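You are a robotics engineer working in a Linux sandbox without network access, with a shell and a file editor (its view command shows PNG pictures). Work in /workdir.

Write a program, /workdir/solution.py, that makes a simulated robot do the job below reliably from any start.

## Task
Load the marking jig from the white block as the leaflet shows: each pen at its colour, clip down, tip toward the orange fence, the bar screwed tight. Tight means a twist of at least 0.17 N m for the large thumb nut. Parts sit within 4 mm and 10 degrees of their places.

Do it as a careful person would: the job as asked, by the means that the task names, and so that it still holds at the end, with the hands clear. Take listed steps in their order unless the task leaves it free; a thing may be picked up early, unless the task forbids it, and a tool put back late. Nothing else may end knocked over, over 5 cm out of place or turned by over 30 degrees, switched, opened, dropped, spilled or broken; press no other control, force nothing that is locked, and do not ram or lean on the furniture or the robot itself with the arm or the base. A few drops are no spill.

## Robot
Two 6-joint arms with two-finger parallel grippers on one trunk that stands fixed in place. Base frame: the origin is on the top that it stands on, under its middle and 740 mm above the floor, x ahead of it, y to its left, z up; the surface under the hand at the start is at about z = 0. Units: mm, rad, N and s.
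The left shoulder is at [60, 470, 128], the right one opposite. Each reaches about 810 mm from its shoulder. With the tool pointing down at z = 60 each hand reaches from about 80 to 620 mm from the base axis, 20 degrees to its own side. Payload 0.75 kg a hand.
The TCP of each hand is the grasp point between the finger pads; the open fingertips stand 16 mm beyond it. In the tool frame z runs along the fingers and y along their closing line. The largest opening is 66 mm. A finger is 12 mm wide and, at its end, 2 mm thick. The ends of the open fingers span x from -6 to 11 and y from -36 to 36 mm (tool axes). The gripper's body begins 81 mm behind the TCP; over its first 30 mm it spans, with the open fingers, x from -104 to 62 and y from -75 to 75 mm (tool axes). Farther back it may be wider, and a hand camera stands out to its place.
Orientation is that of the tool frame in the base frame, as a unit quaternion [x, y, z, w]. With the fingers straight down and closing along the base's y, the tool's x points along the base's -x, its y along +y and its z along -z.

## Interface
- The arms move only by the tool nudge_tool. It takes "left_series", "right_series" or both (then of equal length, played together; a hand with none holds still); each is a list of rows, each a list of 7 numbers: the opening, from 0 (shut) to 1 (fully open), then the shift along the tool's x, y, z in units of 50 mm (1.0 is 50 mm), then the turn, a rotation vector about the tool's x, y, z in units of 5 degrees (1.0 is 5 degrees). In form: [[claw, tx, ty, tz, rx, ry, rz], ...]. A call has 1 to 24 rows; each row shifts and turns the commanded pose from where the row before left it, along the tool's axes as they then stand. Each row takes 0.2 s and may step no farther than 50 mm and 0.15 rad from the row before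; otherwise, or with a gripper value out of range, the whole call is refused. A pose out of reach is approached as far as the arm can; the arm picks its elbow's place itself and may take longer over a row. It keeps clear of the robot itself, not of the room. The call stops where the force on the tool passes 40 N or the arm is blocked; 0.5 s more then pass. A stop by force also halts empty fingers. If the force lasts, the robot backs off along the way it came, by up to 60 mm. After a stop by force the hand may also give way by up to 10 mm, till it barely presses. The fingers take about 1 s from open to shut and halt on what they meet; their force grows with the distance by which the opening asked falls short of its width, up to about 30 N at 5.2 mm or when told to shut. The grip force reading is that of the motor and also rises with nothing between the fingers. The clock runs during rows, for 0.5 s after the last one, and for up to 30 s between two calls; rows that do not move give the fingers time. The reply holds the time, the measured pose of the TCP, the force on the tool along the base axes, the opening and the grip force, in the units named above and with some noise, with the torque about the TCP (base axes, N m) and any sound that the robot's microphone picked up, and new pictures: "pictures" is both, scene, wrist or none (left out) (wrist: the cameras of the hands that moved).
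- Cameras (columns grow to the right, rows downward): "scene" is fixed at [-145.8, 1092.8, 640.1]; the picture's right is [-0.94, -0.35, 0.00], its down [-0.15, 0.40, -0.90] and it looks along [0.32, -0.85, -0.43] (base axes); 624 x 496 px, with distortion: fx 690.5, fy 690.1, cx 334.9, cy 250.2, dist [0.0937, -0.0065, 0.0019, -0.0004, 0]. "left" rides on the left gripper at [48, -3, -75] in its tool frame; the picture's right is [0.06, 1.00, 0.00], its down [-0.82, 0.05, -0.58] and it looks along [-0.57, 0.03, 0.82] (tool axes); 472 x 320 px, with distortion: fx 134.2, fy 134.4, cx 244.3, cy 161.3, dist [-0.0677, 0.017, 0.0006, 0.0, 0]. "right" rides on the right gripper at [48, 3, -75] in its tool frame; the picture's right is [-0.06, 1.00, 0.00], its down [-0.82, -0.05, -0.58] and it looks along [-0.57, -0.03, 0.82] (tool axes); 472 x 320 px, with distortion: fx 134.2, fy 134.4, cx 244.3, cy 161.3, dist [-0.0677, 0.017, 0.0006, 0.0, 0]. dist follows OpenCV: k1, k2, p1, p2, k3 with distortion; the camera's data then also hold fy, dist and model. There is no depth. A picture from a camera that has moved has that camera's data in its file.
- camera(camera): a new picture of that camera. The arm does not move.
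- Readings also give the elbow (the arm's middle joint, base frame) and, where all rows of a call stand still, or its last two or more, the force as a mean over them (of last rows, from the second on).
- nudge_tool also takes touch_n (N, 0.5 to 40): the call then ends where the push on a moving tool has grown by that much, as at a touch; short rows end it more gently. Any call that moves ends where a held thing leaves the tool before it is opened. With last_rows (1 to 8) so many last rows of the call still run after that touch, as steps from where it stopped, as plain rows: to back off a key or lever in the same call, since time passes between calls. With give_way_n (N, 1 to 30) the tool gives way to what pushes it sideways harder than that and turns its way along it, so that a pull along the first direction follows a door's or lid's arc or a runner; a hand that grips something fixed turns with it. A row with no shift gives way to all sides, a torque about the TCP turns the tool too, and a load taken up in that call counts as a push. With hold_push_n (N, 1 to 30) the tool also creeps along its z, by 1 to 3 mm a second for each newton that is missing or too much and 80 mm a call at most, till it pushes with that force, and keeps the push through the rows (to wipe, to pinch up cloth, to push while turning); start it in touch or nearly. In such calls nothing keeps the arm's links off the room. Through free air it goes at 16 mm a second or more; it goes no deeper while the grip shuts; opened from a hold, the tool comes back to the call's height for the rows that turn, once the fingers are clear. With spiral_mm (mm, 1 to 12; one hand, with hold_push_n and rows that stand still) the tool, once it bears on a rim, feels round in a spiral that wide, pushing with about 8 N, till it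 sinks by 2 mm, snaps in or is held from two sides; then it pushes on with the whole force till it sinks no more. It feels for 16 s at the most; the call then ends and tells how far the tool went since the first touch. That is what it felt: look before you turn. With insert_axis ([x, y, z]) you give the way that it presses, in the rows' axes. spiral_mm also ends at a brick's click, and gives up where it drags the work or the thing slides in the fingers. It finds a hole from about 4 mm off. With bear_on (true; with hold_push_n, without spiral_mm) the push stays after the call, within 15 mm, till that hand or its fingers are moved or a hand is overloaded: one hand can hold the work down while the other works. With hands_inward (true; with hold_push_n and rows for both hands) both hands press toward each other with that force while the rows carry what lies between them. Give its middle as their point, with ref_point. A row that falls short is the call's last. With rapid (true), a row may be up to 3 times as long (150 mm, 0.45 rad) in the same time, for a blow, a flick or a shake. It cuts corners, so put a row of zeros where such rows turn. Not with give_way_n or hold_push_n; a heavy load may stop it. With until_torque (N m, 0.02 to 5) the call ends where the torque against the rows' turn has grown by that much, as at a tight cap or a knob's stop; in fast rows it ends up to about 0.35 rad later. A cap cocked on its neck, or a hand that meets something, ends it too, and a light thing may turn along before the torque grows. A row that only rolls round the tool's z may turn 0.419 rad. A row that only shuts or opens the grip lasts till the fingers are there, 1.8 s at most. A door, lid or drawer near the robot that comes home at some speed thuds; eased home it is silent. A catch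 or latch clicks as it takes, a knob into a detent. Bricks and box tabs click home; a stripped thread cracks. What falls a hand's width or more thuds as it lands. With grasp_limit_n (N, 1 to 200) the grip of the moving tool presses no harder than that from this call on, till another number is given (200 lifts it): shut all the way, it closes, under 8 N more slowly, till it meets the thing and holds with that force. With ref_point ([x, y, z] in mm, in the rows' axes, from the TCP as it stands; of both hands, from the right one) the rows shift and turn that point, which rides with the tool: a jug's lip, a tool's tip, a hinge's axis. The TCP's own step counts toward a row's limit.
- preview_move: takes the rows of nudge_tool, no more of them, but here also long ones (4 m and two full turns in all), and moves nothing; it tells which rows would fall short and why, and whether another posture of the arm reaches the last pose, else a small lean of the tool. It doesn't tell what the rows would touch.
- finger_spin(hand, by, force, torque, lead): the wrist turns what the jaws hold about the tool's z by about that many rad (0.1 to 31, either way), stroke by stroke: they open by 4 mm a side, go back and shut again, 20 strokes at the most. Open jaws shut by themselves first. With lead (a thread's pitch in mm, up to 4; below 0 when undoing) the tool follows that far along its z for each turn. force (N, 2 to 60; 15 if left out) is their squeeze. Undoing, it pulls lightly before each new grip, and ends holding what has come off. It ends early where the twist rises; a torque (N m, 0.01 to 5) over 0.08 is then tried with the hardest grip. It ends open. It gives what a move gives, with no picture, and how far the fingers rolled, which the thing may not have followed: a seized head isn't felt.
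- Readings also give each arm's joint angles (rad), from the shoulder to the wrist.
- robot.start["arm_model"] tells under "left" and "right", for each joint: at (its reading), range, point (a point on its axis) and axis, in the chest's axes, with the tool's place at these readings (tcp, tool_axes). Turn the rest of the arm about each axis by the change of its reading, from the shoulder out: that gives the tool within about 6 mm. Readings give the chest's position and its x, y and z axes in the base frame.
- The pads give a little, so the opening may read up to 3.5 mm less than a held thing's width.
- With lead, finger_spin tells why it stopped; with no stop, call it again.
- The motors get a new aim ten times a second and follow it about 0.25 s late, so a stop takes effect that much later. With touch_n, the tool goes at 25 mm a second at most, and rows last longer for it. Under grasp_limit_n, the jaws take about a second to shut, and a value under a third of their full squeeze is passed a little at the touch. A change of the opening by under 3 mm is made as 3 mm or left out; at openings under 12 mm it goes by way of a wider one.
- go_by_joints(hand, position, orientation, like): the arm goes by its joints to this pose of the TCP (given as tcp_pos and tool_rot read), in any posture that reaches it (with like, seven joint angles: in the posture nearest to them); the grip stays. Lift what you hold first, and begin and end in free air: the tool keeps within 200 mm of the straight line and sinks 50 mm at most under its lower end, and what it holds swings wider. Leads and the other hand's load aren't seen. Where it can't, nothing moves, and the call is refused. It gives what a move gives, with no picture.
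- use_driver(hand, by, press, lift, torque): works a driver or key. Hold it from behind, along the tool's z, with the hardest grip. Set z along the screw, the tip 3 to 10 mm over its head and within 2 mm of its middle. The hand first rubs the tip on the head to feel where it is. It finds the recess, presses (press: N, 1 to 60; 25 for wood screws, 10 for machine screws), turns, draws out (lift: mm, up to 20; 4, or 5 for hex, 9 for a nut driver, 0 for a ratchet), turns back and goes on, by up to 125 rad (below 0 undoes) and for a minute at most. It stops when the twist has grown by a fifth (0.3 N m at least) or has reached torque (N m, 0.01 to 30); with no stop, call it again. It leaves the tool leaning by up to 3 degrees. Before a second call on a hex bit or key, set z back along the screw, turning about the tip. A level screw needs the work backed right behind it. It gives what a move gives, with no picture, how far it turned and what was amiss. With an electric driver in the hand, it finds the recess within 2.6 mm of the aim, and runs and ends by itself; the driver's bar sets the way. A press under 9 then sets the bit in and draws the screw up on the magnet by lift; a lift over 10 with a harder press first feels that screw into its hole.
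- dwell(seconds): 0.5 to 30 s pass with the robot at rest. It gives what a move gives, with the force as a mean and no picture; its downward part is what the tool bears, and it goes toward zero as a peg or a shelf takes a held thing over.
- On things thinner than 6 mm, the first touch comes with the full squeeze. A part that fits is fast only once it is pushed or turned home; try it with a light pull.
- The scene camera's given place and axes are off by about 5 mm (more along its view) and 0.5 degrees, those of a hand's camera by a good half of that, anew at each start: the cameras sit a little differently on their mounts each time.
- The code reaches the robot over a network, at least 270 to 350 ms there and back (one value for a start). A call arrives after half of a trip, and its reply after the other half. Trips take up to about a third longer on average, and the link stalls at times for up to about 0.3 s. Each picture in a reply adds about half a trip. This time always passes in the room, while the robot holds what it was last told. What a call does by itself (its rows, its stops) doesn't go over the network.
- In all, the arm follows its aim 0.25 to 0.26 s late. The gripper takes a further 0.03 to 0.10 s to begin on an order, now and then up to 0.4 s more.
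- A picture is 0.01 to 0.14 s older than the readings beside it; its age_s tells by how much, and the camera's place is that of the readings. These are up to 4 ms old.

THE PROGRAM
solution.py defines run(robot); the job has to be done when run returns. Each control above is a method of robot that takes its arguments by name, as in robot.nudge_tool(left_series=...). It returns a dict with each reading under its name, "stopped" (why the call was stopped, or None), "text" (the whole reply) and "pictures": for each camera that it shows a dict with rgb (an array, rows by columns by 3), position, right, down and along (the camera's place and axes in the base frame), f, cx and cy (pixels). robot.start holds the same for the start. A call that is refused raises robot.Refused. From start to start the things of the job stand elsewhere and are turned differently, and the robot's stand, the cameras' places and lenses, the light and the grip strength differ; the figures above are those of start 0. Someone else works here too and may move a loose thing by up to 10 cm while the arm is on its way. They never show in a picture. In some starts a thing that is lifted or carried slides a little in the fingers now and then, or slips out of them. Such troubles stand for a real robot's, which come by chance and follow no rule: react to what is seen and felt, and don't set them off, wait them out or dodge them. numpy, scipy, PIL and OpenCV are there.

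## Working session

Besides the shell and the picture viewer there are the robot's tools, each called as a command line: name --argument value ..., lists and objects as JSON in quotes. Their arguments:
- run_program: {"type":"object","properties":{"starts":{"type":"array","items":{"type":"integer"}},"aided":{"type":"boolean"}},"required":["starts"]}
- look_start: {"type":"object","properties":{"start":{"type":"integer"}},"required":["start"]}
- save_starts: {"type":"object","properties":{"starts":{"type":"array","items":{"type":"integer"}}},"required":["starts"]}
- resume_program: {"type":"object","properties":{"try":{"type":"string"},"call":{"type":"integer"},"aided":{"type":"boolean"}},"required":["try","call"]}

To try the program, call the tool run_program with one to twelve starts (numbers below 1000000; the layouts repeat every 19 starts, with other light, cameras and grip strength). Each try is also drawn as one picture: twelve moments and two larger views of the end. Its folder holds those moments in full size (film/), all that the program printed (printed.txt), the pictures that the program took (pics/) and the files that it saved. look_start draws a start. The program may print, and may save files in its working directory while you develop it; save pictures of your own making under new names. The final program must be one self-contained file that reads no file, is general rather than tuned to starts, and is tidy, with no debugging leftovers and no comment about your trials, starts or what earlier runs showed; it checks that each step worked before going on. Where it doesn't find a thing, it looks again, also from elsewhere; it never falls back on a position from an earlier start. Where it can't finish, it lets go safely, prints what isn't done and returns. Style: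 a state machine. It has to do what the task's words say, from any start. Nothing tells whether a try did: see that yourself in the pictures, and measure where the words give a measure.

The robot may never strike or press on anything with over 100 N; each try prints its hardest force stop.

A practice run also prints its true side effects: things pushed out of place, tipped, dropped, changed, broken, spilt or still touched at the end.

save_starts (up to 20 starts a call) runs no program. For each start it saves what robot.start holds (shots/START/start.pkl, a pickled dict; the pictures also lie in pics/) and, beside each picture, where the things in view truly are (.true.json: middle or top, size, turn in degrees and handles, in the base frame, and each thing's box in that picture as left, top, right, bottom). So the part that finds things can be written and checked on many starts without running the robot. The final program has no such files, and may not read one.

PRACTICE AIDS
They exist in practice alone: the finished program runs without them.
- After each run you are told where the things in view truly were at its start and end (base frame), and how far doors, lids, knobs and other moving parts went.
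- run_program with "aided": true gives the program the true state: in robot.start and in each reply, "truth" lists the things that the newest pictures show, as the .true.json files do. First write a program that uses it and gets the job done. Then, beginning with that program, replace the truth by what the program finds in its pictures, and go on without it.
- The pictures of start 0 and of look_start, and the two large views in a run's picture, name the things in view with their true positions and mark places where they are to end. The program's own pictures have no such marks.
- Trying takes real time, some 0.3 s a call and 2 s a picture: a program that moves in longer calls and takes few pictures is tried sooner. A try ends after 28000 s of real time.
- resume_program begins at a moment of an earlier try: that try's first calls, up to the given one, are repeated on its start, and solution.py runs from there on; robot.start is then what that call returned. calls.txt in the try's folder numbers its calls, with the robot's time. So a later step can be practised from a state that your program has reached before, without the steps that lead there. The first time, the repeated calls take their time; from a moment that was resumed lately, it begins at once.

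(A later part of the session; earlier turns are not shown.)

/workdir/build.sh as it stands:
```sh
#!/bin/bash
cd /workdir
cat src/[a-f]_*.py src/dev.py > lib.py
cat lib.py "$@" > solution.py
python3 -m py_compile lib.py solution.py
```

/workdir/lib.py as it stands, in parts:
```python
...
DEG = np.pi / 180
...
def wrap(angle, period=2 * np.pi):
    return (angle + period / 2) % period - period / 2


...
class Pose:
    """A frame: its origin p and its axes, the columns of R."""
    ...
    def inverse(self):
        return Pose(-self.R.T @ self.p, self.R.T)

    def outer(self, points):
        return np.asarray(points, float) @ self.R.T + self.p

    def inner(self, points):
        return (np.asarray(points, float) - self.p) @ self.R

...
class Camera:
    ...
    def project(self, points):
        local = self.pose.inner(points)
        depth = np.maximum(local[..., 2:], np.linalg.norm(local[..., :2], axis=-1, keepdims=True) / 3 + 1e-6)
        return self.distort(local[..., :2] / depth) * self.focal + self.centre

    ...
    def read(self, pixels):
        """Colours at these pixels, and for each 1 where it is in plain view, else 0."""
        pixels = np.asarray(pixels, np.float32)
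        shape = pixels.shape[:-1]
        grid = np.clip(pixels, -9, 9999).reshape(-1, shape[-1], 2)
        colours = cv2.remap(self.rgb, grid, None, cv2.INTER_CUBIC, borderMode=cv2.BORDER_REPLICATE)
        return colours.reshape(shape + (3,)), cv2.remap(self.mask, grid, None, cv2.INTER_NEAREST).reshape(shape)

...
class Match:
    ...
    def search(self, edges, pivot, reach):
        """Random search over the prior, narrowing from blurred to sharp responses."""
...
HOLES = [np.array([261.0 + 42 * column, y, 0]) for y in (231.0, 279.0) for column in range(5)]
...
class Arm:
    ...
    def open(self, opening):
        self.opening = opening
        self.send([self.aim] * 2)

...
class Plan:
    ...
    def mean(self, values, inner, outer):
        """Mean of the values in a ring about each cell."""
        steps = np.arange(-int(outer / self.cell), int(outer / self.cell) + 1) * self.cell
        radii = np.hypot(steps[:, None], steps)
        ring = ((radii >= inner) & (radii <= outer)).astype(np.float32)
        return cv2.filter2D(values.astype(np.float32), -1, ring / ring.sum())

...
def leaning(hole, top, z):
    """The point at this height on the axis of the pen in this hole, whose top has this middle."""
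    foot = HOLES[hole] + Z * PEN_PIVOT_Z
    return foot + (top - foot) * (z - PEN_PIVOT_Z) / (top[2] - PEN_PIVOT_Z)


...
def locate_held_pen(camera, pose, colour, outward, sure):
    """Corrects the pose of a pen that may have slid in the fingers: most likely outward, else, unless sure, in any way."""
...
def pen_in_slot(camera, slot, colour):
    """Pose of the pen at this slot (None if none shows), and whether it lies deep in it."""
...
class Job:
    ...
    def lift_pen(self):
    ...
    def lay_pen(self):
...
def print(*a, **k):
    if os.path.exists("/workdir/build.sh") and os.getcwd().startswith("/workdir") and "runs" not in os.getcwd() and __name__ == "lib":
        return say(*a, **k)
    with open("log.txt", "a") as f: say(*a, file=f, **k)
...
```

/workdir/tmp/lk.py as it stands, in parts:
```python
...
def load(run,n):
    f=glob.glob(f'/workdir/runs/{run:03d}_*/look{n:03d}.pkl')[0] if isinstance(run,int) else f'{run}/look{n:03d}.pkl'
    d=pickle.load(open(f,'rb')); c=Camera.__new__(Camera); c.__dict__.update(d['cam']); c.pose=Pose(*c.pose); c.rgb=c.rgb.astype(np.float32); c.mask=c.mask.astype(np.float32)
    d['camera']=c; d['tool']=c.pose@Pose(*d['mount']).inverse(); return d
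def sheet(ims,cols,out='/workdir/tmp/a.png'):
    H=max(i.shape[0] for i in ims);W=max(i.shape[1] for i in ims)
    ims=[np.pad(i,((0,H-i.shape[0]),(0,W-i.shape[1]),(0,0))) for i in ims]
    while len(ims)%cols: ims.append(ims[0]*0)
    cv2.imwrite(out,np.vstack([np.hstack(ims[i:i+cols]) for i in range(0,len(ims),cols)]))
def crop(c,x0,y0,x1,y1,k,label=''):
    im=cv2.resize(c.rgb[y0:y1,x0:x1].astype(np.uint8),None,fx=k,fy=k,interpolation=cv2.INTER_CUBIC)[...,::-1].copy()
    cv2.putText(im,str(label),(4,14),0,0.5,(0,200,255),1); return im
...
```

View /workdir/runs/036_start110/film.png

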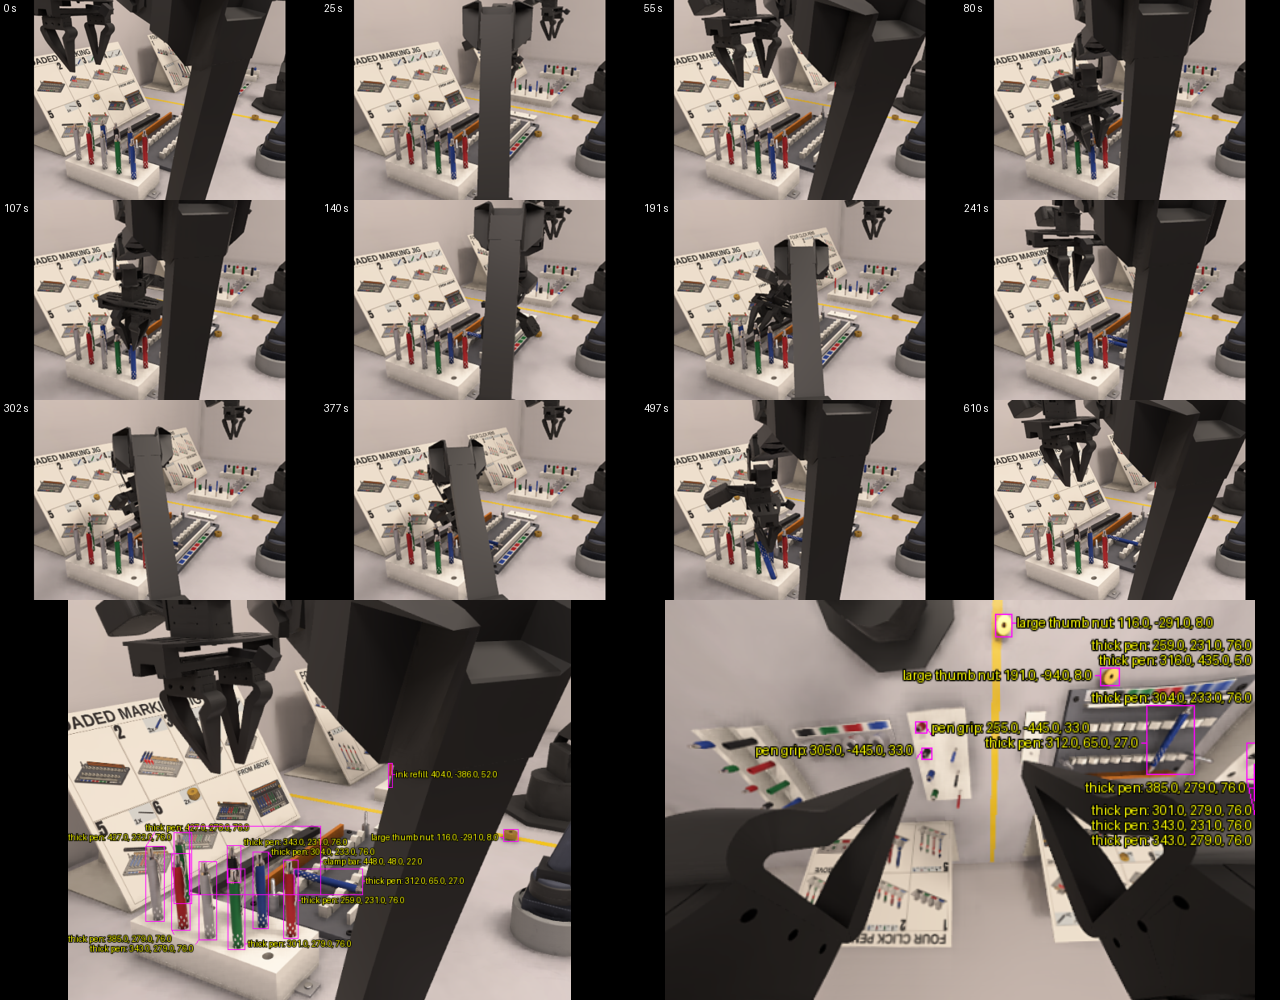

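```bash
cd /workdir; cat > tmp/t3.py <<'E'
import sys; sys.path.insert(0,'/workdir/tmp')
from lk import *
ims=[]
for r,ns in (('036_start110',(21,25,26,29)),('035_start97',(20,24,25,28)),('035_start98',(42,46,47,50))):
    for i,n in enumerate(ns):
        c=load('/workdir/runs/'+r,n)['camera']
        ims.append(crop(c,184,0,304,150,4,f'{r[-3:]} {n}') if i else crop(c,204,20,284,120,6,f'{r[-3:]} {n}'))
sheet(ims,4)
E
python3 tmp/t3.py; grep -v settle runs/035_start97/log.txt | grep -B14 "seat 1 " | head -16 | cut -c1-140;  grep -v settle runs/035_start98/log.txt | grep -B16 "seat 3 " | head -16 | cut -c1-140
```

```text
== turn_pen t 142.7 calls 67 cpu 26 1
look 19 left t=153 n=288 good=0.89 tool [ 0.6 -0.4 -1.6] [-0.2  0.5  0.1] 
   top 3 200 0.55 0.04 [ -0.25   0.   134.  ] 0.99
look 20 left t=176 n=283 good=0.89 tool [1.1 0.5 0.4] [-0.   0.1 -0.1] 
   top 3 92 0.61 0.02 [  1.75   1.5  134.  ] 0.99
== lift_pen t 176.0 calls 81 cpu 28 1
look 21 left t=184 n=157 good=0.89 tool [-0.3 -1.2 -0.4] [-0.1  0.2 -0.1] 
look 22 left t=189 n=119 good=0.84 tool [ 0.3  0.2 -0.2] [-0.  -0.  -0.1] 
== lay_pen t 192.1 calls 88 cpu 29 1
look 23 left t=204 n=638 good=0.89 tool [-0.8 -0.8 -0.1] [0.  0.  0.1] HELD pen [-1.27 -1.13  1.56] tilt 90 yaw -90.0
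   hold [0.05 0.   0.53] 0.8 0.72
look 24 left t=207 n=595 good=0.91 tool [-0.2 -0.5 -0.1] [ 0. -0. -0.] HELD pen [-0.75 -1.41  2.6 ] tilt 90 yaw -90.0
   hold [ 0.09 -0.    0.39] 0.6 0.84
look 25 left t=215 n=690 good=0.90 tool [ 0.3 -0.1  0.6] [-0.1  0.  -0. ] 
   seat 1 [ 1.52 -1.36  2.88 -0.01  0.3   2.96] 0.75 blue blue
look 26 left t=219 n=691 good=0.89 tool [-0.2  0.   0.2] [-0.1  0.1  0. ] 
look 40 left t=353 n=753 good=0.86 tool [-0.  -0.   0.2] [-0.   0.1  0.1] 
   seat 4 [ 1.85 -0.23  0.97 -0.    0.01  0.33] 0.74 red red
== turn_pen t 352.8 calls 159 cpu 50 3
look 41 left t=363 n=509 good=0.85 tool [0.4 0.4 0.6] [ 0.1 -0.1  0.1] 
   top 0 175 0.56 0.04 [  0.25   0.5  134.  ] 0.98
look 42 left t=386 n=514 good=0.87 tool [ 0.2 -0.1  0.2] [-0.1 -0.  -0. ] 
   top 0 69 0.53 0.04 [ -0.25   0.25 134.  ] 0.98
== lift_pen t 386.1 calls 173 cpu 51 3
look 43 left t=393 n=159 good=0.62 tool [-0.2 -0.5 -0.2] [0.1 0.1 0.1] 
look 44 left t=397 n=133 good=0.65 tool [ 2.  -0.2  0.1] [0.2 0.1 0.2] 
== lay_pen t 400.5 calls 180 cpu 52 3
look 45 left t=410 n=668 good=0.86 tool [-0.8  0.2 -0.4] [-0.   0.1 -0.1] HELD pen [-2.3   1.1   2.23] tilt 89 yaw 88.0
   hold [ 0.21 -0.    0.89] -0.7 0.77
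look 46 left t=413 n=679 good=0.84 tool [-0.1 -0.  -0.3] [ 0.1 -0.1 -0. ] HELD pen [-0.9   1.11  2.8 ] tilt 90 yaw 90.0
   hold [-0.43 -0.    0.64] 0.9 0.75
look 47 left t=420 n=722 good=0.86 tool [0.2 0.1 0.7] [-0.1  0.1  0.1] 
```

View /workdir/tmp/a.png

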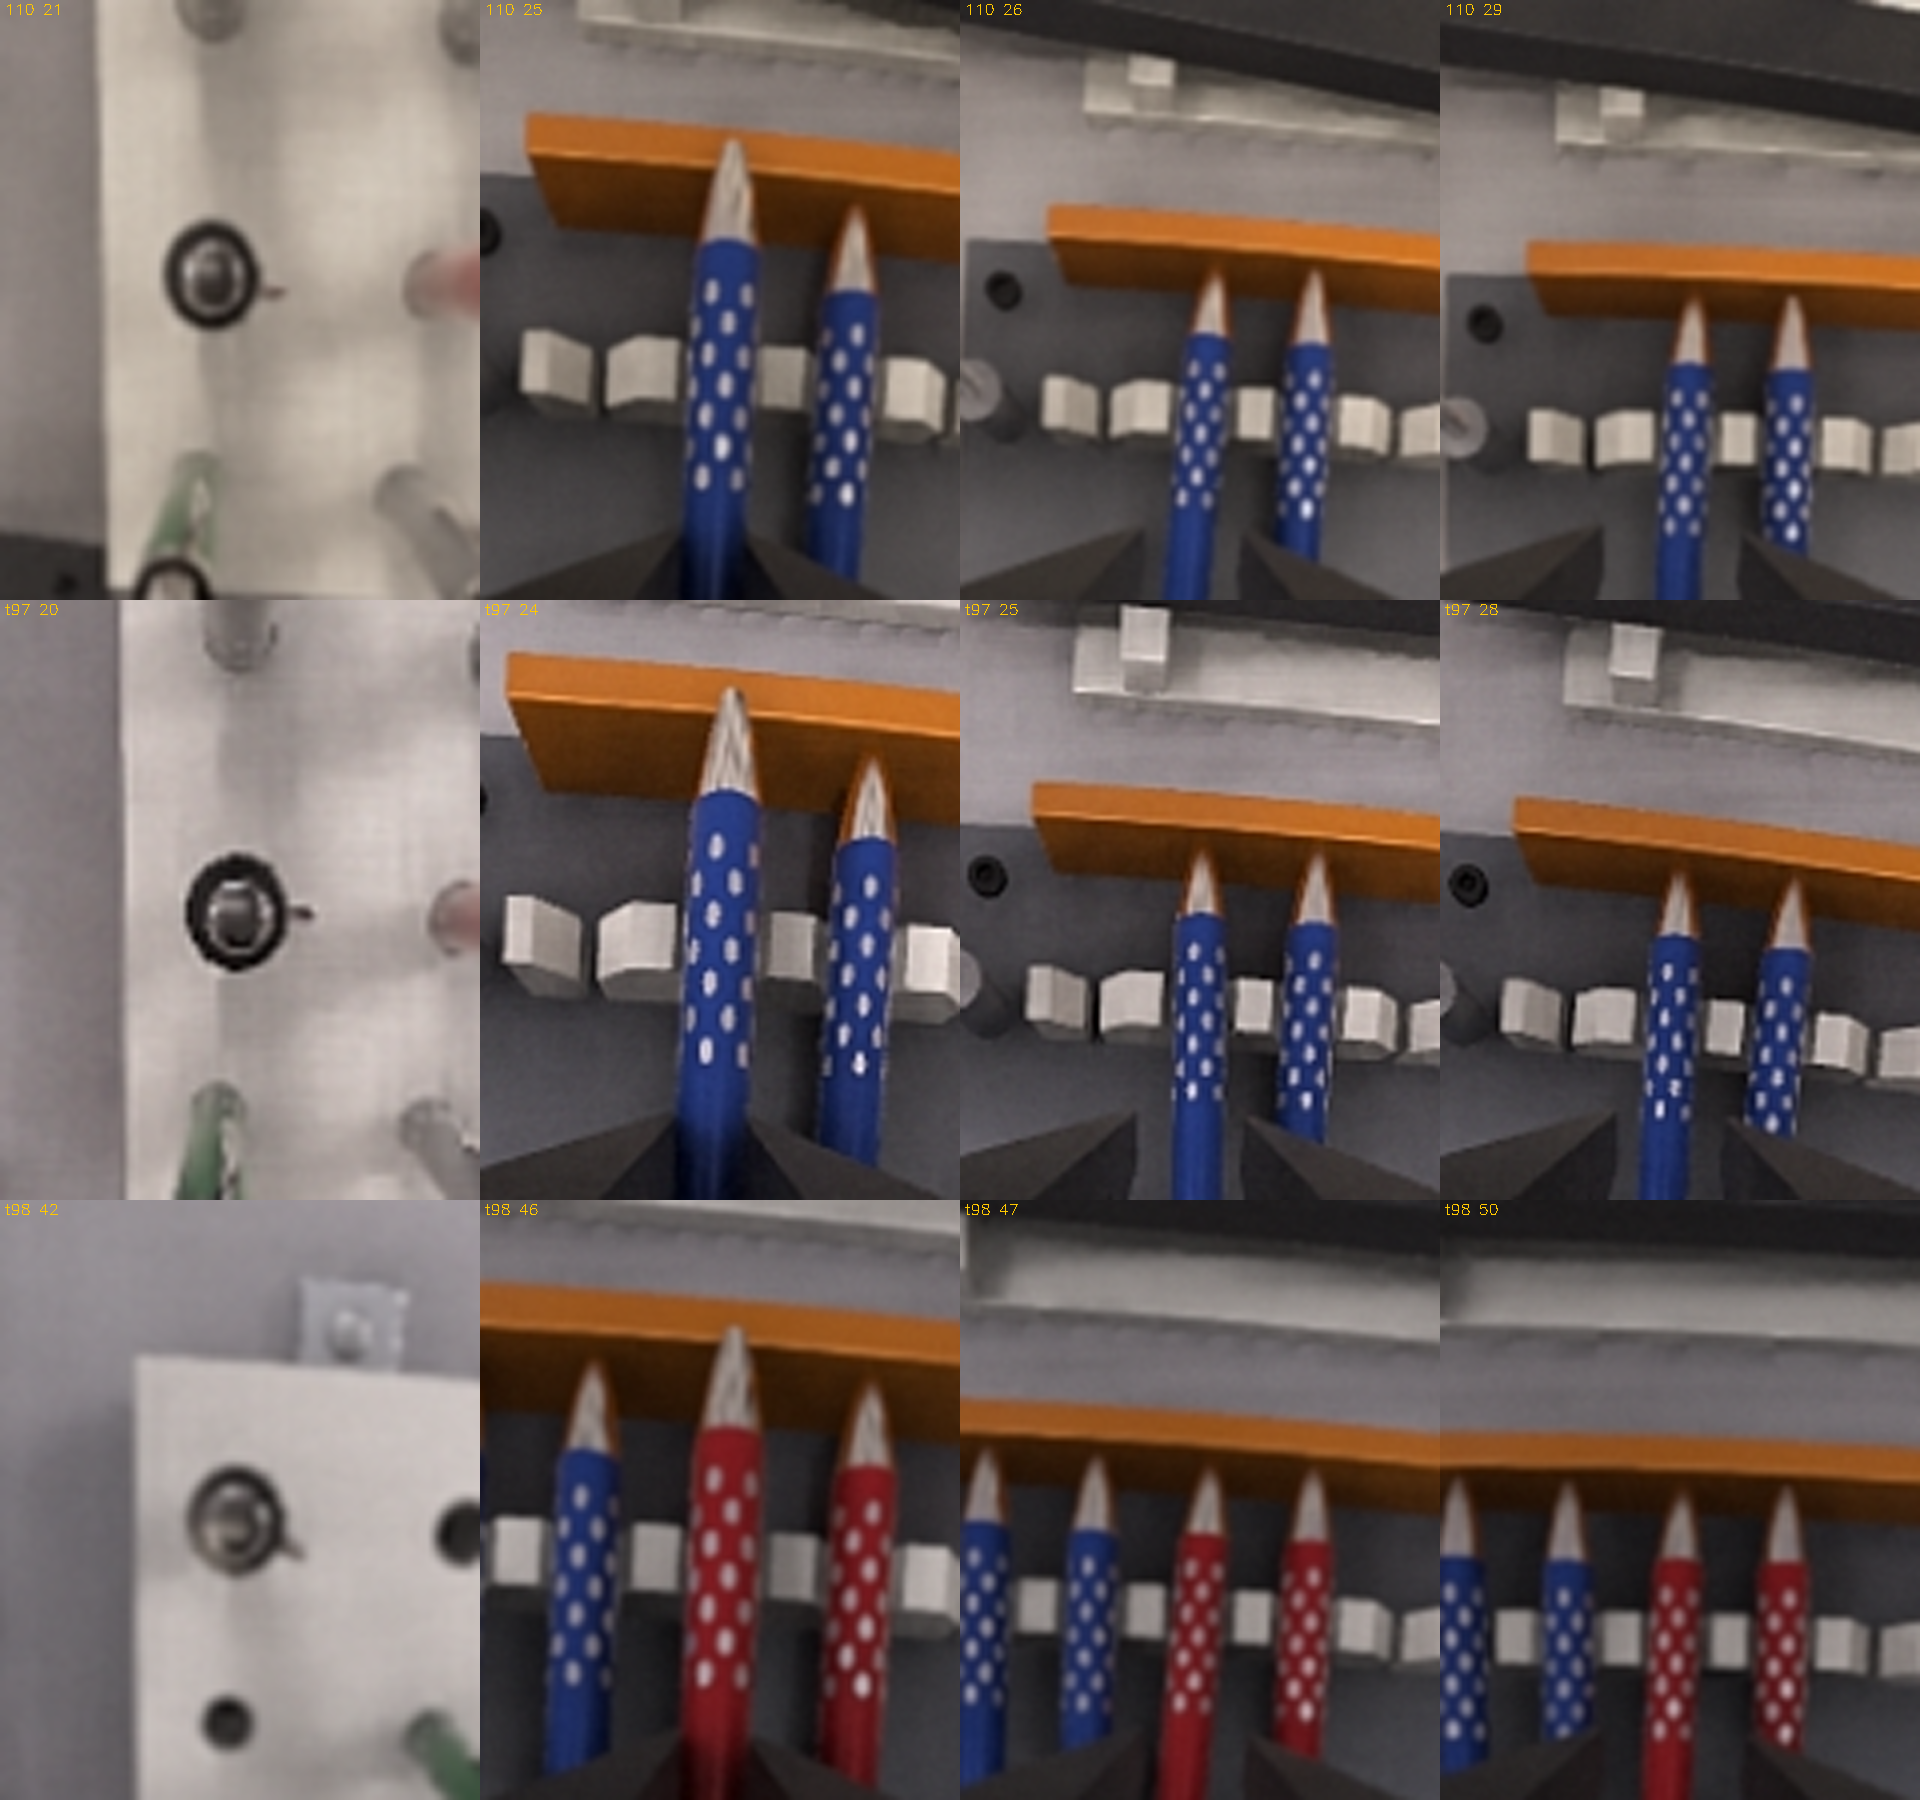

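```bash
cd /workdir; cat > tmp/t4.py <<'E'
import sys; sys.path.insert(0,'/workdir/tmp')
from lk import *
import lib; lib.print=lambda *a,**k:None
def unwrap(c,pose):
    zs=np.arange(2,52,0.25); ph=np.arange(-75,75.1,2.5)*DEG
    pts=np.array([[(-5.8*np.cos(p),5.8*np.sin(p),z) for p in ph] for z in zs])
    return c.read(c.project(pose.outer(pts)))[0]
ims=[]
for r,ns in (('036_start110',(17,25)),('035_start97',(17,24)),('035_start98',(39,46)),('036_start111',None)):
    for n in ns or range(10,90):
        D=load('/workdir/runs/'+r,n); c=D['camera']
        if not D['held'] or D['held'][0]!='pen' or (not ns and D['tool'].p[2]>58): continue
        pose=D['tool']@Pose(*D['held'][1:3])
        pose,m=locate_held_pen(c,pose,D['held'][3],D['tool'].R[:,2],True)
        im=cv2.resize(unwrap(c,pose).clip(0,255).astype(np.uint8)[::-1,:,::-1],None,fx=2,fy=2)
        cv2.line(im,(61,0),(61,400),(0,255,255),1); cv2.putText(im,f'{r[-3:]} {n}',(2,12),0,0.45,(0,255,255))
        ims.append(im)
sheet(ims,len(ims)//2+len(ims)%2)
E
python3 tmp/t4.py
```

```text
(no output)
```

View /workdir/tmp/a.png

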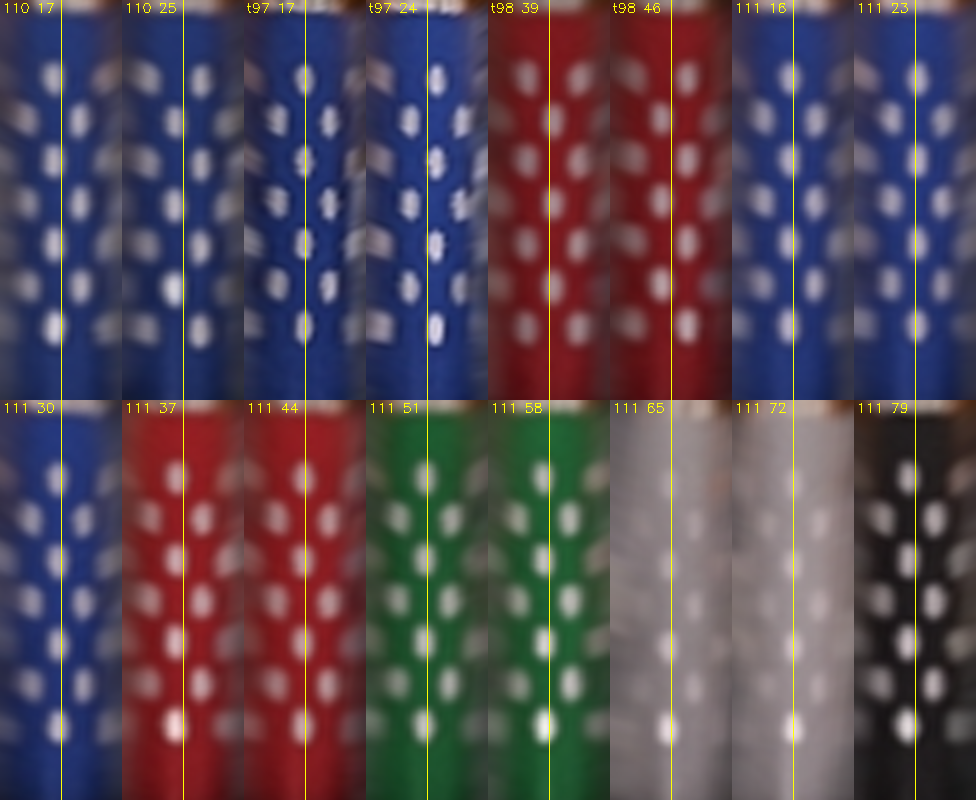

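```bash
cd /workdir; cat > tmp/t5.py <<'E'
import sys,re; sys.path.insert(0,'/workdir/tmp')
from lk import *
import lib; lib.print=lambda *a,**k:None
def dot_roll(c,pose):
    zs=np.arange(8.5,45,0.4); front=np.arctan2(*pose.inner(c.pose.p)[1::-1])
    ph=front+np.arange(-45,45.1,3)*DEG
    pts=np.stack(np.broadcast_arrays(5.8*np.cos(ph),5.8*np.sin(ph),zs[:,None]),-1)
    col,vis=c.read(c.project(pose.outer(pts))); sh=col.min(-1)
    sh=(sh-sh.mean(0))*vis*np.hanning(len(ph)+2)[1:-1]
    w=np.cos(2*np.pi*(zs-11.1)/10.35)[:,None]*np.exp(6j*ph)
    v=(sh*w).sum(); return np.angle(v)/6/DEG, abs(v)/np.abs(sh).sum()
rows=[]
for d in sorted(glob.glob('/workdir/runs/021_*')+glob.glob('/workdir/runs/03[56]_*')):
    txt=open(d+'/log.txt').read()
    for m in re.finditer(r'   top (\d) (\d+) \S+ \S+ \[([^\]]*)\] \S+\n== lift_pen[^\n]* (\d)\n(.*?)== lay_pen(.*?)\n==',txt,re.S):
        hole,clip,top,slot=int(m[1]),int(m[2]),np.array(m[3].split(),float),int(m[4])
        a=[int(x) for x in re.findall(r'look (\d+) ',m[5])]; b=[int(x) for x in re.findall(r'look (\d+) [^\n]*HELD',m[6])]
        s=re.search(r'look (\d+) [^\n]*\n   seat \d \[([^\]]*)\]',m[6])
        if len(a)!=2 or not b or not s: continue
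        D=load(d,b[-1]); c=D['camera']; col=D['held'][3]
        pose,_=locate_held_pen(c,D['tool']@Pose(*D['held'][1:3]),col,D['tool'].R[:,2],True)
        r,q=dot_roll(c,pose)
        c2=load(d,int(s[1]))['camera']; p2,ok=pen_in_slot(c2,slot,col)
        r2,q2=dot_roll(c2,p2) if p2 else (np.nan,0)
        A=load(d,a[1]); T=A['tool']; stand=HOLES[hole]+Z*76
        miss=T.inner(leaning(hole,HOLES[hole]+top,76)); miss0=T.inner(stand)
        way=np.arctan2(*T.R[1::-1,2])/DEG%360
        gripR=np.array(D['held'][2]); roll=np.arcsin(gripR[1,0])/DEG
        rows.append((d[-3:],slot,hole,col,clip,way,roll,miss[1],miss0[1],r,q,r2,q2,ok,A['width'],T.R[2,1]/DEG))
pickle.dump(rows,open('/workdir/tmp/rolls.pkl','wb'))
E
python3 tmp/t5.py; python3 - <<'E'
import pickle,numpy as np
R=pickle.load(open('/workdir/tmp/rolls.pkl','rb'))
print(len(R))
r=np.array([x[9] for x in R]); r2=np.array([x[11] for x in R])
print('held',np.histogram(r,np.arange(-30,31,4))[0]); print('seated',np.histogram(r2,np.arange(-30,31,4))[0])
for x in R:
    if abs(x[9])>9 or not x[13] or abs(x[11])>9: print(*[round(v,1) if isinstance(v,float) else v for v in x])
A=np.array([[x[4]-x[5],x[6],x[7],x[8],x[15],1] for x in R]); g=np.abs(r)<14
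co=np.linalg.lstsq(A[g],r[g],rcond=None)[0]; print(co, r[g].std(), (r-A@co)[g].std())
for col in ('blue','red','green','grey','black'): print(col, np.percentile([x[10] for x in R if x[3]==col],[0,10,50]).round(2), np.percentile([x[12] for x in R if x[3]==col],[0,10,50]).round(2))
E
```

```text
314
held [  0   0   3   2   7   4  30  90 126  39   9   2   0   1   1]
seated [  1   0   1   0   4   9  56  93 103  47   0   0   0   0   0]
t59 6 6 green 274 270.1 0.0 -0.9 -0.5 6.6 0.5 -13.2 0.5 False 10.6 0.2
t59 7 2 black 88 89.9 0.0 0.4 0.3 29.0 0.5 -6.8 0.5 True 10.4 -0.0
t62 2 5 blue 250 249.9 0.0 -0.2 -0.0 9.3 0.5 6.7 0.5 True 10.4 0.3
t62 1 3 blue 87 89.9 0.0 -0.5 0.8 9.1 0.5 4.0 0.5 True 10.4 0.1
t63 2 5 blue 264 270.1 0.0 1.2 1.4 10.8 0.5 5.8 0.5 True 10.5 0.2
t63 4 8 red 267 270.0 0.0 2.7 2.8 10.2 0.5 6.2 0.5 True 10.5 -0.0
t63 6 6 green 264 270.3 0.0 2.3 2.0 8.9 0.5 9.4 0.5 True 10.8 0.1
t67 7 2 black 87 90.0 0.0 0.2 0.4 10.2 0.5 7.9 0.5 True 10.4 0.2
t69 6 6 green 270 270.1 0.0 0.5 0.8 9.0 0.5 8.0 0.5 True 10.6 0.1
t72 2 5 blue 265 270.3 0.0 0.2 0.3 9.8 0.5 5.6 0.5 True 10.5 0.5
t76 9 9 grey 270 270.2 0.0 0.7 0.5 -17.3 0.3 -6.5 0.5 True 10.5 0.2
101 1 3 blue 74 79.9 0.0 -0.1 0.1 12.1 0.5 5.7 0.5 True 10.5 -0.1
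101 6 6 green 275 270.1 0.0 0.3 0.3 -12.0 0.5 -6.2 0.5 True 10.5 0.2
102 1 3 blue 83 79.7 0.0 -0.1 -0.5 -10.9 0.5 -6.3 0.5 True 10.8 -0.2
102 6 6 green 273 269.8 0.0 -1.2 -0.8 13.9 0.5 7.6 0.5 True 11.1 0.1
t91 3 0 red 80 80.0 0.0 0.3 -0.0 -14.8 0.5 -2.5 0.5 True 10.5 0.2
t92 2 5 blue 272 270.1 0.0 0.2 0.2 9.7 0.5 6.4 0.5 True 10.4 0.4
t92 1 3 blue 83 79.8 0.0 0.5 0.3 -4.5 0.5 -8.4 0.5 False 10.4 -0.3
t94 0 1 blue 83 80.2 0.0 -1.0 0.2 -18.5 0.5 -0.5 0.5 True 10.4 -0.0
t94 6 6 green 273 270.2 0.0 0.7 0.6 -10.1 0.5 -1.0 0.5 True 10.4 0.3
t94 5 4 green 78 79.9 0.0 -1.6 -0.3 16.3 0.5 -2.4 0.5 True 10.4 0.0
t95 0 1 blue 88 89.8 0.0 0.0 0.1 10.8 0.5 6.2 0.5 True 10.4 -0.3
t97 1 3 blue 92 90.1 0.0 -0.8 -0.0 -10.2 0.5 -10.8 0.5 False 10.4 0.2
t98 4 8 red 273 270.3 0.0 -1.1 -1.1 25.2 0.5 1.8 0.5 True 10.5 0.1
t98 3 0 red 69 70.3 0.0 2.5 2.4 -19.0 0.5 -21.6 0.5 False 10.5 0.1
t98 6 6 green 273 270.3 0.0 -0.6 -0.6 15.7 0.5 5.1 0.5 True 10.5 0.3
t99 5 4 green 89 90.0 0.0 -0.1 -0.0 10.3 0.5 7.1 0.5 True 10.5 0.2
103 1 3 blue 78 79.9 0.0 1.3 1.1 -12.1 0.5 -11.5 0.5 False 10.5 0.0
103 5 4 green 77 79.9 0.0 0.5 0.5 9.7 0.5 8.3 0.5 True 10.5 -0.2
104 3 0 red 80 80.1 0.0 1.4 0.9 12.5 0.5 5.5 0.5 True 10.6 0.2
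104 8 7 grey 269 270.5 0.0 0.4 0.6 -13.7 0.5 -0.7 0.5 True 10.6 0.5
105 1 3 blue 89 90.0 0.0 0.1 0.2 10.0 0.5 4.7 0.5 True 10.3 -0.2
108 5 4 green 74 69.8 0.0 1.0 1.1 -11.6 0.5 -1.9 0.5 True 10.5 -0.3
110 1 3 blue 79 79.9 0.0 0.1 1.1 -20.2 0.5 -27.1 0.5 False 10.4 -0.1
113 1 3 blue 84 79.7 0.0 -0.5 0.7 -6.2 0.5 -12.8 0.5 False 10.3 -0.2
[-0.8526088   1.12847638 -0.931995    0.86163621  0.44942141  2.31580474] 4.318006197845201 3.6655813173138267
blue [0.49 0.52 0.53] [0.48 0.5  0.51]
red [0.51 0.52 0.53] [0.49 0.5  0.51]
green [0.51 0.52 0.53] [0.48 0.5  0.51]
grey [0.25 0.45 0.49] [0.44 0.45 0.49]
black [0.51 0.51 0.52] [0.47 0.5  0.51]
```

```bash
cd /workdir; cat > tmp/t6.py <<'E'
import sys; sys.path.insert(0,'/workdir/tmp')
from lk import *
ims=[]
for r,n0 in (('036_start110',22),('035_start97',21),('035_start98',43),('035_start98',36),('036_start111',20)):
    for n in range(n0,n0+3):
        c=load('/workdir/runs/'+r,n)['camera']
        ims.append(crop(c,214,50,274,170,5,f'{r[-3:]} {n}'))
sheet([ims[3*k+j] for j in range(3) for k in range(5)],5)
E
python3 tmp/t6.py; for x in 021_start59:6 035_start92:1 036_start103:1 036_start113:1; do grep "seat ${x#*:} " runs/${x%:*}/log.txt | cut -c1-100; echo; done
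```

```text
   seat 6 [ 1.62 -0.18  1.35  0.    0.07  0.15] 0.75 green green
   seat 6 [ 2.17  0.49  0.46 -0.    0.17 -0.15] 0.79 green None

   seat 1 [ 0.42 -1.72  0.89  0.   -0.27  1.41] 0.75 blue blue
   seat 1 [ 0.55 -0.23  0.97  0.   -0.02  0.29] 0.78 blue blue
   seat 1 [ 0.67  0.71  0.5   0.   -0.44 -0.26] 0.81 blue None

   seat 1 [ 1.58 -1.36  1.02 -0.    0.39  1.44] 0.69 blue blue
   seat 1 [ 1.6  -1.42  0.68  0.   -0.21  1.47] 0.75 blue blue
   seat 1 [ 1.7  -1.55  0.85 -0.01  0.4   1.37] 0.78 blue blue
   seat 1 [1.88 0.12 0.2  0.   0.06 0.37] 0.84 blue None

   seat 1 [ 1.73 -1.61  1.3  -0.    0.34  1.48] 0.7 blue blue
   seat 1 [ 1.79  0.16  0.79  0.    0.11 -0.09] 0.76 blue blue
   seat 1 [ 1.94  0.17  0.75  0.   -0.24  0.08] 0.88 blue None
```

View /workdir/tmp/a.png

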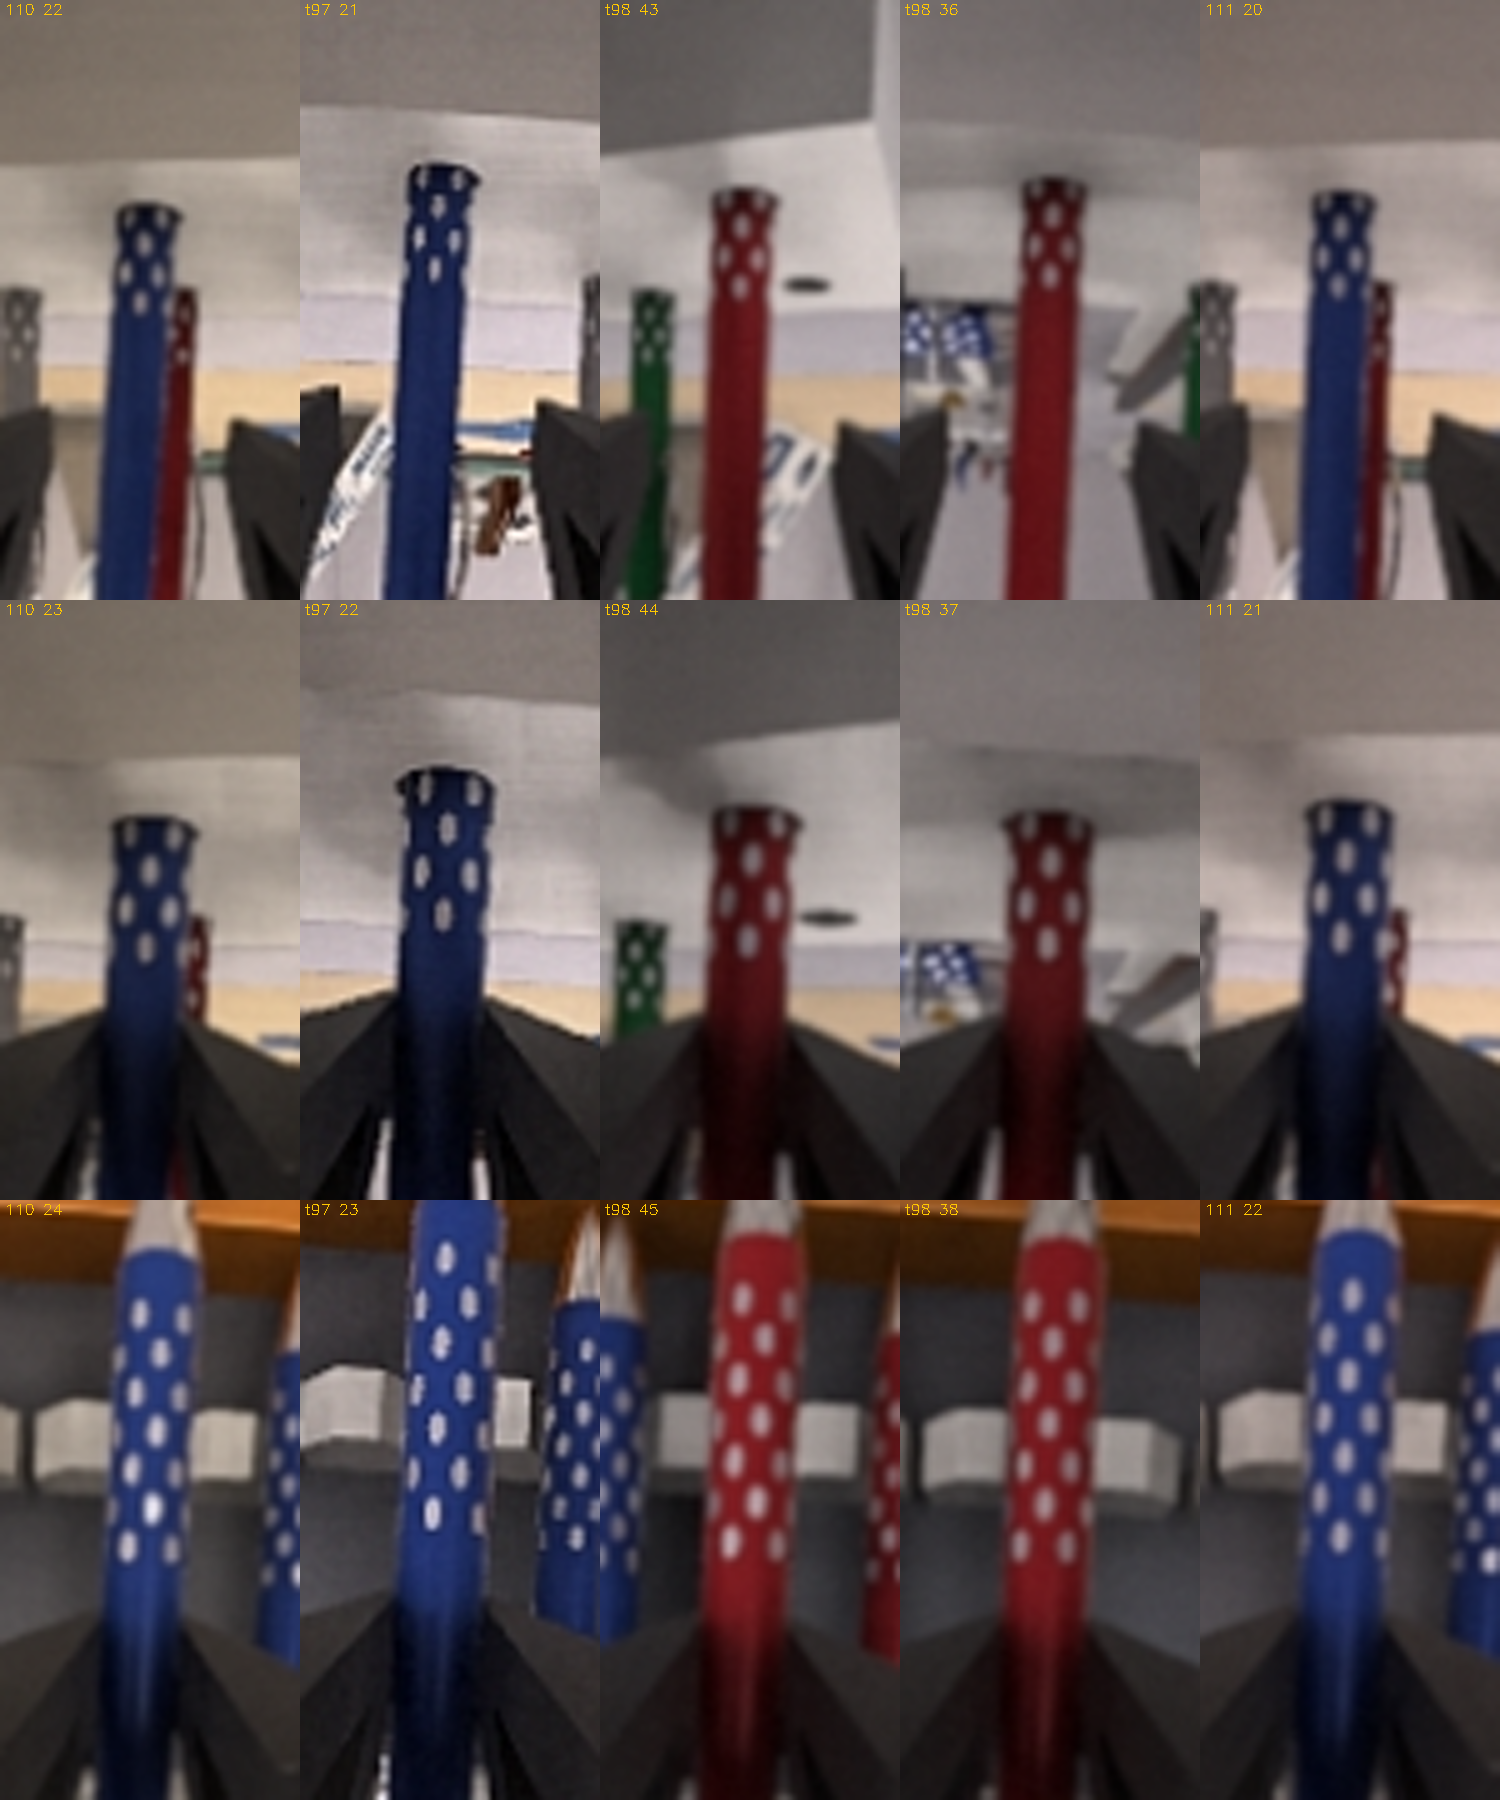

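```bash
cd /workdir; cat > tmp/t7.py <<'E'
import sys,re; sys.path.insert(0,'/workdir/tmp')
from lk import *
import lib; lib.print=lambda *a,**k:None
def dot_roll(c,pose,zmax=45):
    zs=np.arange(8.5,zmax,0.4); front=np.arctan2(*pose.inner(c.pose.p)[1::-1])
    ph=front+np.arange(-45,45.1,3)*DEG
    pts=np.stack(np.broadcast_arrays(5.8*np.cos(ph),5.8*np.sin(ph),zs[:,None]),-1)
    col,vis=c.read(c.project(pose.outer(pts))); sh=col.min(-1)
    sh=(sh-sh.mean(0))*vis*np.hanning(len(ph)+2)[1:-1]
    w=np.cos(2*np.pi*(zs-11.1)/10.35)[:,None]*np.exp(6j*ph)
    v=(sh*w).sum(); return np.angle(v)/6/DEG, abs(v)/np.abs(sh).sum()
for d in sorted(glob.glob('/workdir/runs/021_*')+glob.glob('/workdir/runs/03[56]_*')):
    txt=open(d+'/log.txt').read(); out=[]
    for m in re.finditer(r'   top (\d) (\d+) \S+ \S+ \[([^\]]*)\] \S+\n== lift_pen[^\n]* (\d)\n(.*?)== lay_pen(.*?)\n==',txt,re.S):
        a=[int(x) for x in re.findall(r'look (\d+) ',m[5])]; b=[int(x) for x in re.findall(r'look (\d+) [^\n]*HELD',m[6])]
        if len(a)!=2 or not b: continue
        rs=[]
        for n in (b[0],b[-1]):
            D=load(d,n); c=D['camera']; col=D['held'][3]
            pose,_=locate_held_pen(c,D['tool']@Pose(*D['held'][1:3]),col,D['tool'].R[:,2],True)
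            rs.append(dot_roll(c,pose)[0])
            if n==b[0]: held=Pose(*D['held'][1:3]); h1=D['tool'].inverse()@pose
        A=load(d,a[1]); p=A['tool']@Pose(held.p*(1,0,1)+Y*h1.p[1],h1.R)
        r0=dot_roll(A['camera'],p,27)[0]
        out.append(f"h{m[1]}:{wrap(rs[0]-r0,60):3.0f}"+(f"({rs[1]-rs[0]:.0f})" if abs(rs[1]-rs[0])>2.5 else ""))
    print(d[-3:],' '.join(out))
E
python3 tmp/t7.py
```

```text
t59 h5:  0(5) h3:  0 h1: -6 h8:  9(-4) h0:  2 h6: 12(-3) h4:  0(-3) h9: -1 h7:  0 h2: -1(25)
t62 h5:  5 h3: -0 h1:  0 h8:  1 h0: -1 h6:  1 h4: -2 h9:  2 h7:  2 h2: -0
t63 h5:  2 h3:  1 h1:  1 h8:  9 h0:  0 h6:  1 h4:  1(-3) h9:  0 h7:  2 h2: -0
t65 h5: -0(3) h3:  1 h1: -1 h8: -2 h0: -1(-3) h6: -0 h4:  0 h9:  5 h7:  0 h2:  6
t67 h5:  1(3) h3:  1 h1: -0 h8:  0 h0: -3 h6:  3 h4:  1 h9: -1 h7:  2 h2:  4
t69 h5:  3 h3:  1 h1:  1 h8:  1 h0: -1 h6:  5 h4:  1 h9: -0 h7: -4 h2: -0
t72 h5:  3 h3:  2(3) h1:  1 h8: -1 h0: -1 h6:  2 h4: -0 h9:  2 h7:  2 h2:  1
t76 h5: -5 h3: -1(-4) h1: -0(3) h8:  1(-3) h0: -1 h6:  1 h4: -0 h9:-18 h7:  2 h2: -1
100 h5: -0 h3:  1 h1:  1 h8:  2 h0: -1 h6:  2(3) h4:  1 h9:  1 h7:  4 h2:  0
101 h5:  2 h3:  5 h1:  7 h8:  1(5) h0: -1(-3) h6:-10 h4:  1 h9:  2 h7:  2 h2: -1(-5)
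102 h5: -5 h3: -9(3) h1:  1 h8:  1 h0: -0 h6: 23 h4:  1 h9:  2 h7:  0 h2: -2
t91 h5:  3 h3:  1 h1:  0 h8:  0 h0:-16 h6: 13 h4:  1 h9: -1 h7:  0 h2: -0
t92 h5:  5 h3: -0(-3) h1: -0 h8:  1 h0: -0 h6:  7 h4:  1 h9:  1 h7:  7 h2:  0
t93 h5:  2 h3:  2 h1:  1 h8:  1 h0:  0 h6:  1(-4) h4:  1 h9: -3 h7: -0 h2:  1
t94 h5:  2 h3:  1 h1:-18 h8: -0 h0: -0 h6: -9(-6) h4: 15 h9: -2 h7: -0 h2: -0
t95 h5: -1 h3: -0 h1:  2 h8:  1 h0: -1 h6: -5 h4:  1 h9: -1 h7:  3 h2: -0
t96 h5: -7(3) h3:  3 h1:  1 h8:  1 h0: -0 h6:  2 h4:  2 h9:  0 h7:  1 h2:  1
t97 h5:  0 h3:-12(3) h5:  3 h1: -1 h8:  2 h0:  0 h6:  1 h4:  1(-3) h9: -3 h7:  0 h2: -1
t98 h5: -0 h3: -3 h1: -1 h8: 24 h0:-21 h8:  1 h6: 15 h4:  0 h9:  1 h7:  1 h2: -0
t99 h5:  1 h3:  2 h1:  1 h8: 11 h0:  1 h6:  3 h4:  8 h9: -1 h7:  1 h2:  0
101 h5:  2 h3:  3 h1: -0 h8:  3 h0:  0 h6: -0(-4) h4:  3 h9: 30(30) h7:  1 h2:  1
103 h5:  1 h3: -3(-4) h1: -6 h8:  4 h0:  0 h6:  4 h4:  0 h9:  0 h7:  0 h2: -2
104 h5:  2(-3) h3:  1 h1:  0 h8: -0(-3) h0: 10 h6:  1 h4:  1 h9: -0(-3) h7:-11 h2: -0
105 h5: -1 h3:  2 h1: -0 h8:  1 h0: -1 h6:  3 h4:  1 h9: -1 h7:  2 h2:  1
106 h5:  4 h3:  2 h1: -2 h8: -2 h0:  0 h6:  4 h4:  2 h9: -2 h7:  2 h2:  1(-3)
107 h5:  0 h3:  2 h1:  2 h8:  1 h0: -1 h6:  2(-3) h4:  2(-3) h9:  1 h7:  1 h2: -1
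108 h5:  2(4) h3:  2 h1:  1(4) h8: -0 h0: -0 h6:  2 h4:-10 h9:  0 h7:  7 h2: -2(-3)
109 h5:  1 h3:  2 h1: -1 h8: -1 h0:  0 h6:  2 h4:  2 h9:  0 h7:  1 h2:  1(-5)
110 h5:  1 h3:-24
111 h5:  1 h3: -1 h1:  2 h8:  1 h0:  0 h6:  1 h4:  0(-4) h9: -0 h7:  1 h2:  1
112 h5: -2 h3:  2 h1:  0 h8: -0 h0:  0 h6:  3 h4:  1 h9: -1 h7: -0(3) h2: -0(3)
113 h5:  2 h3:  2(-3) h1:  0 h8:  2 h0:  2 h6:  2 h4:  2 h9: 30(29) h7:  0 h2:  1
```

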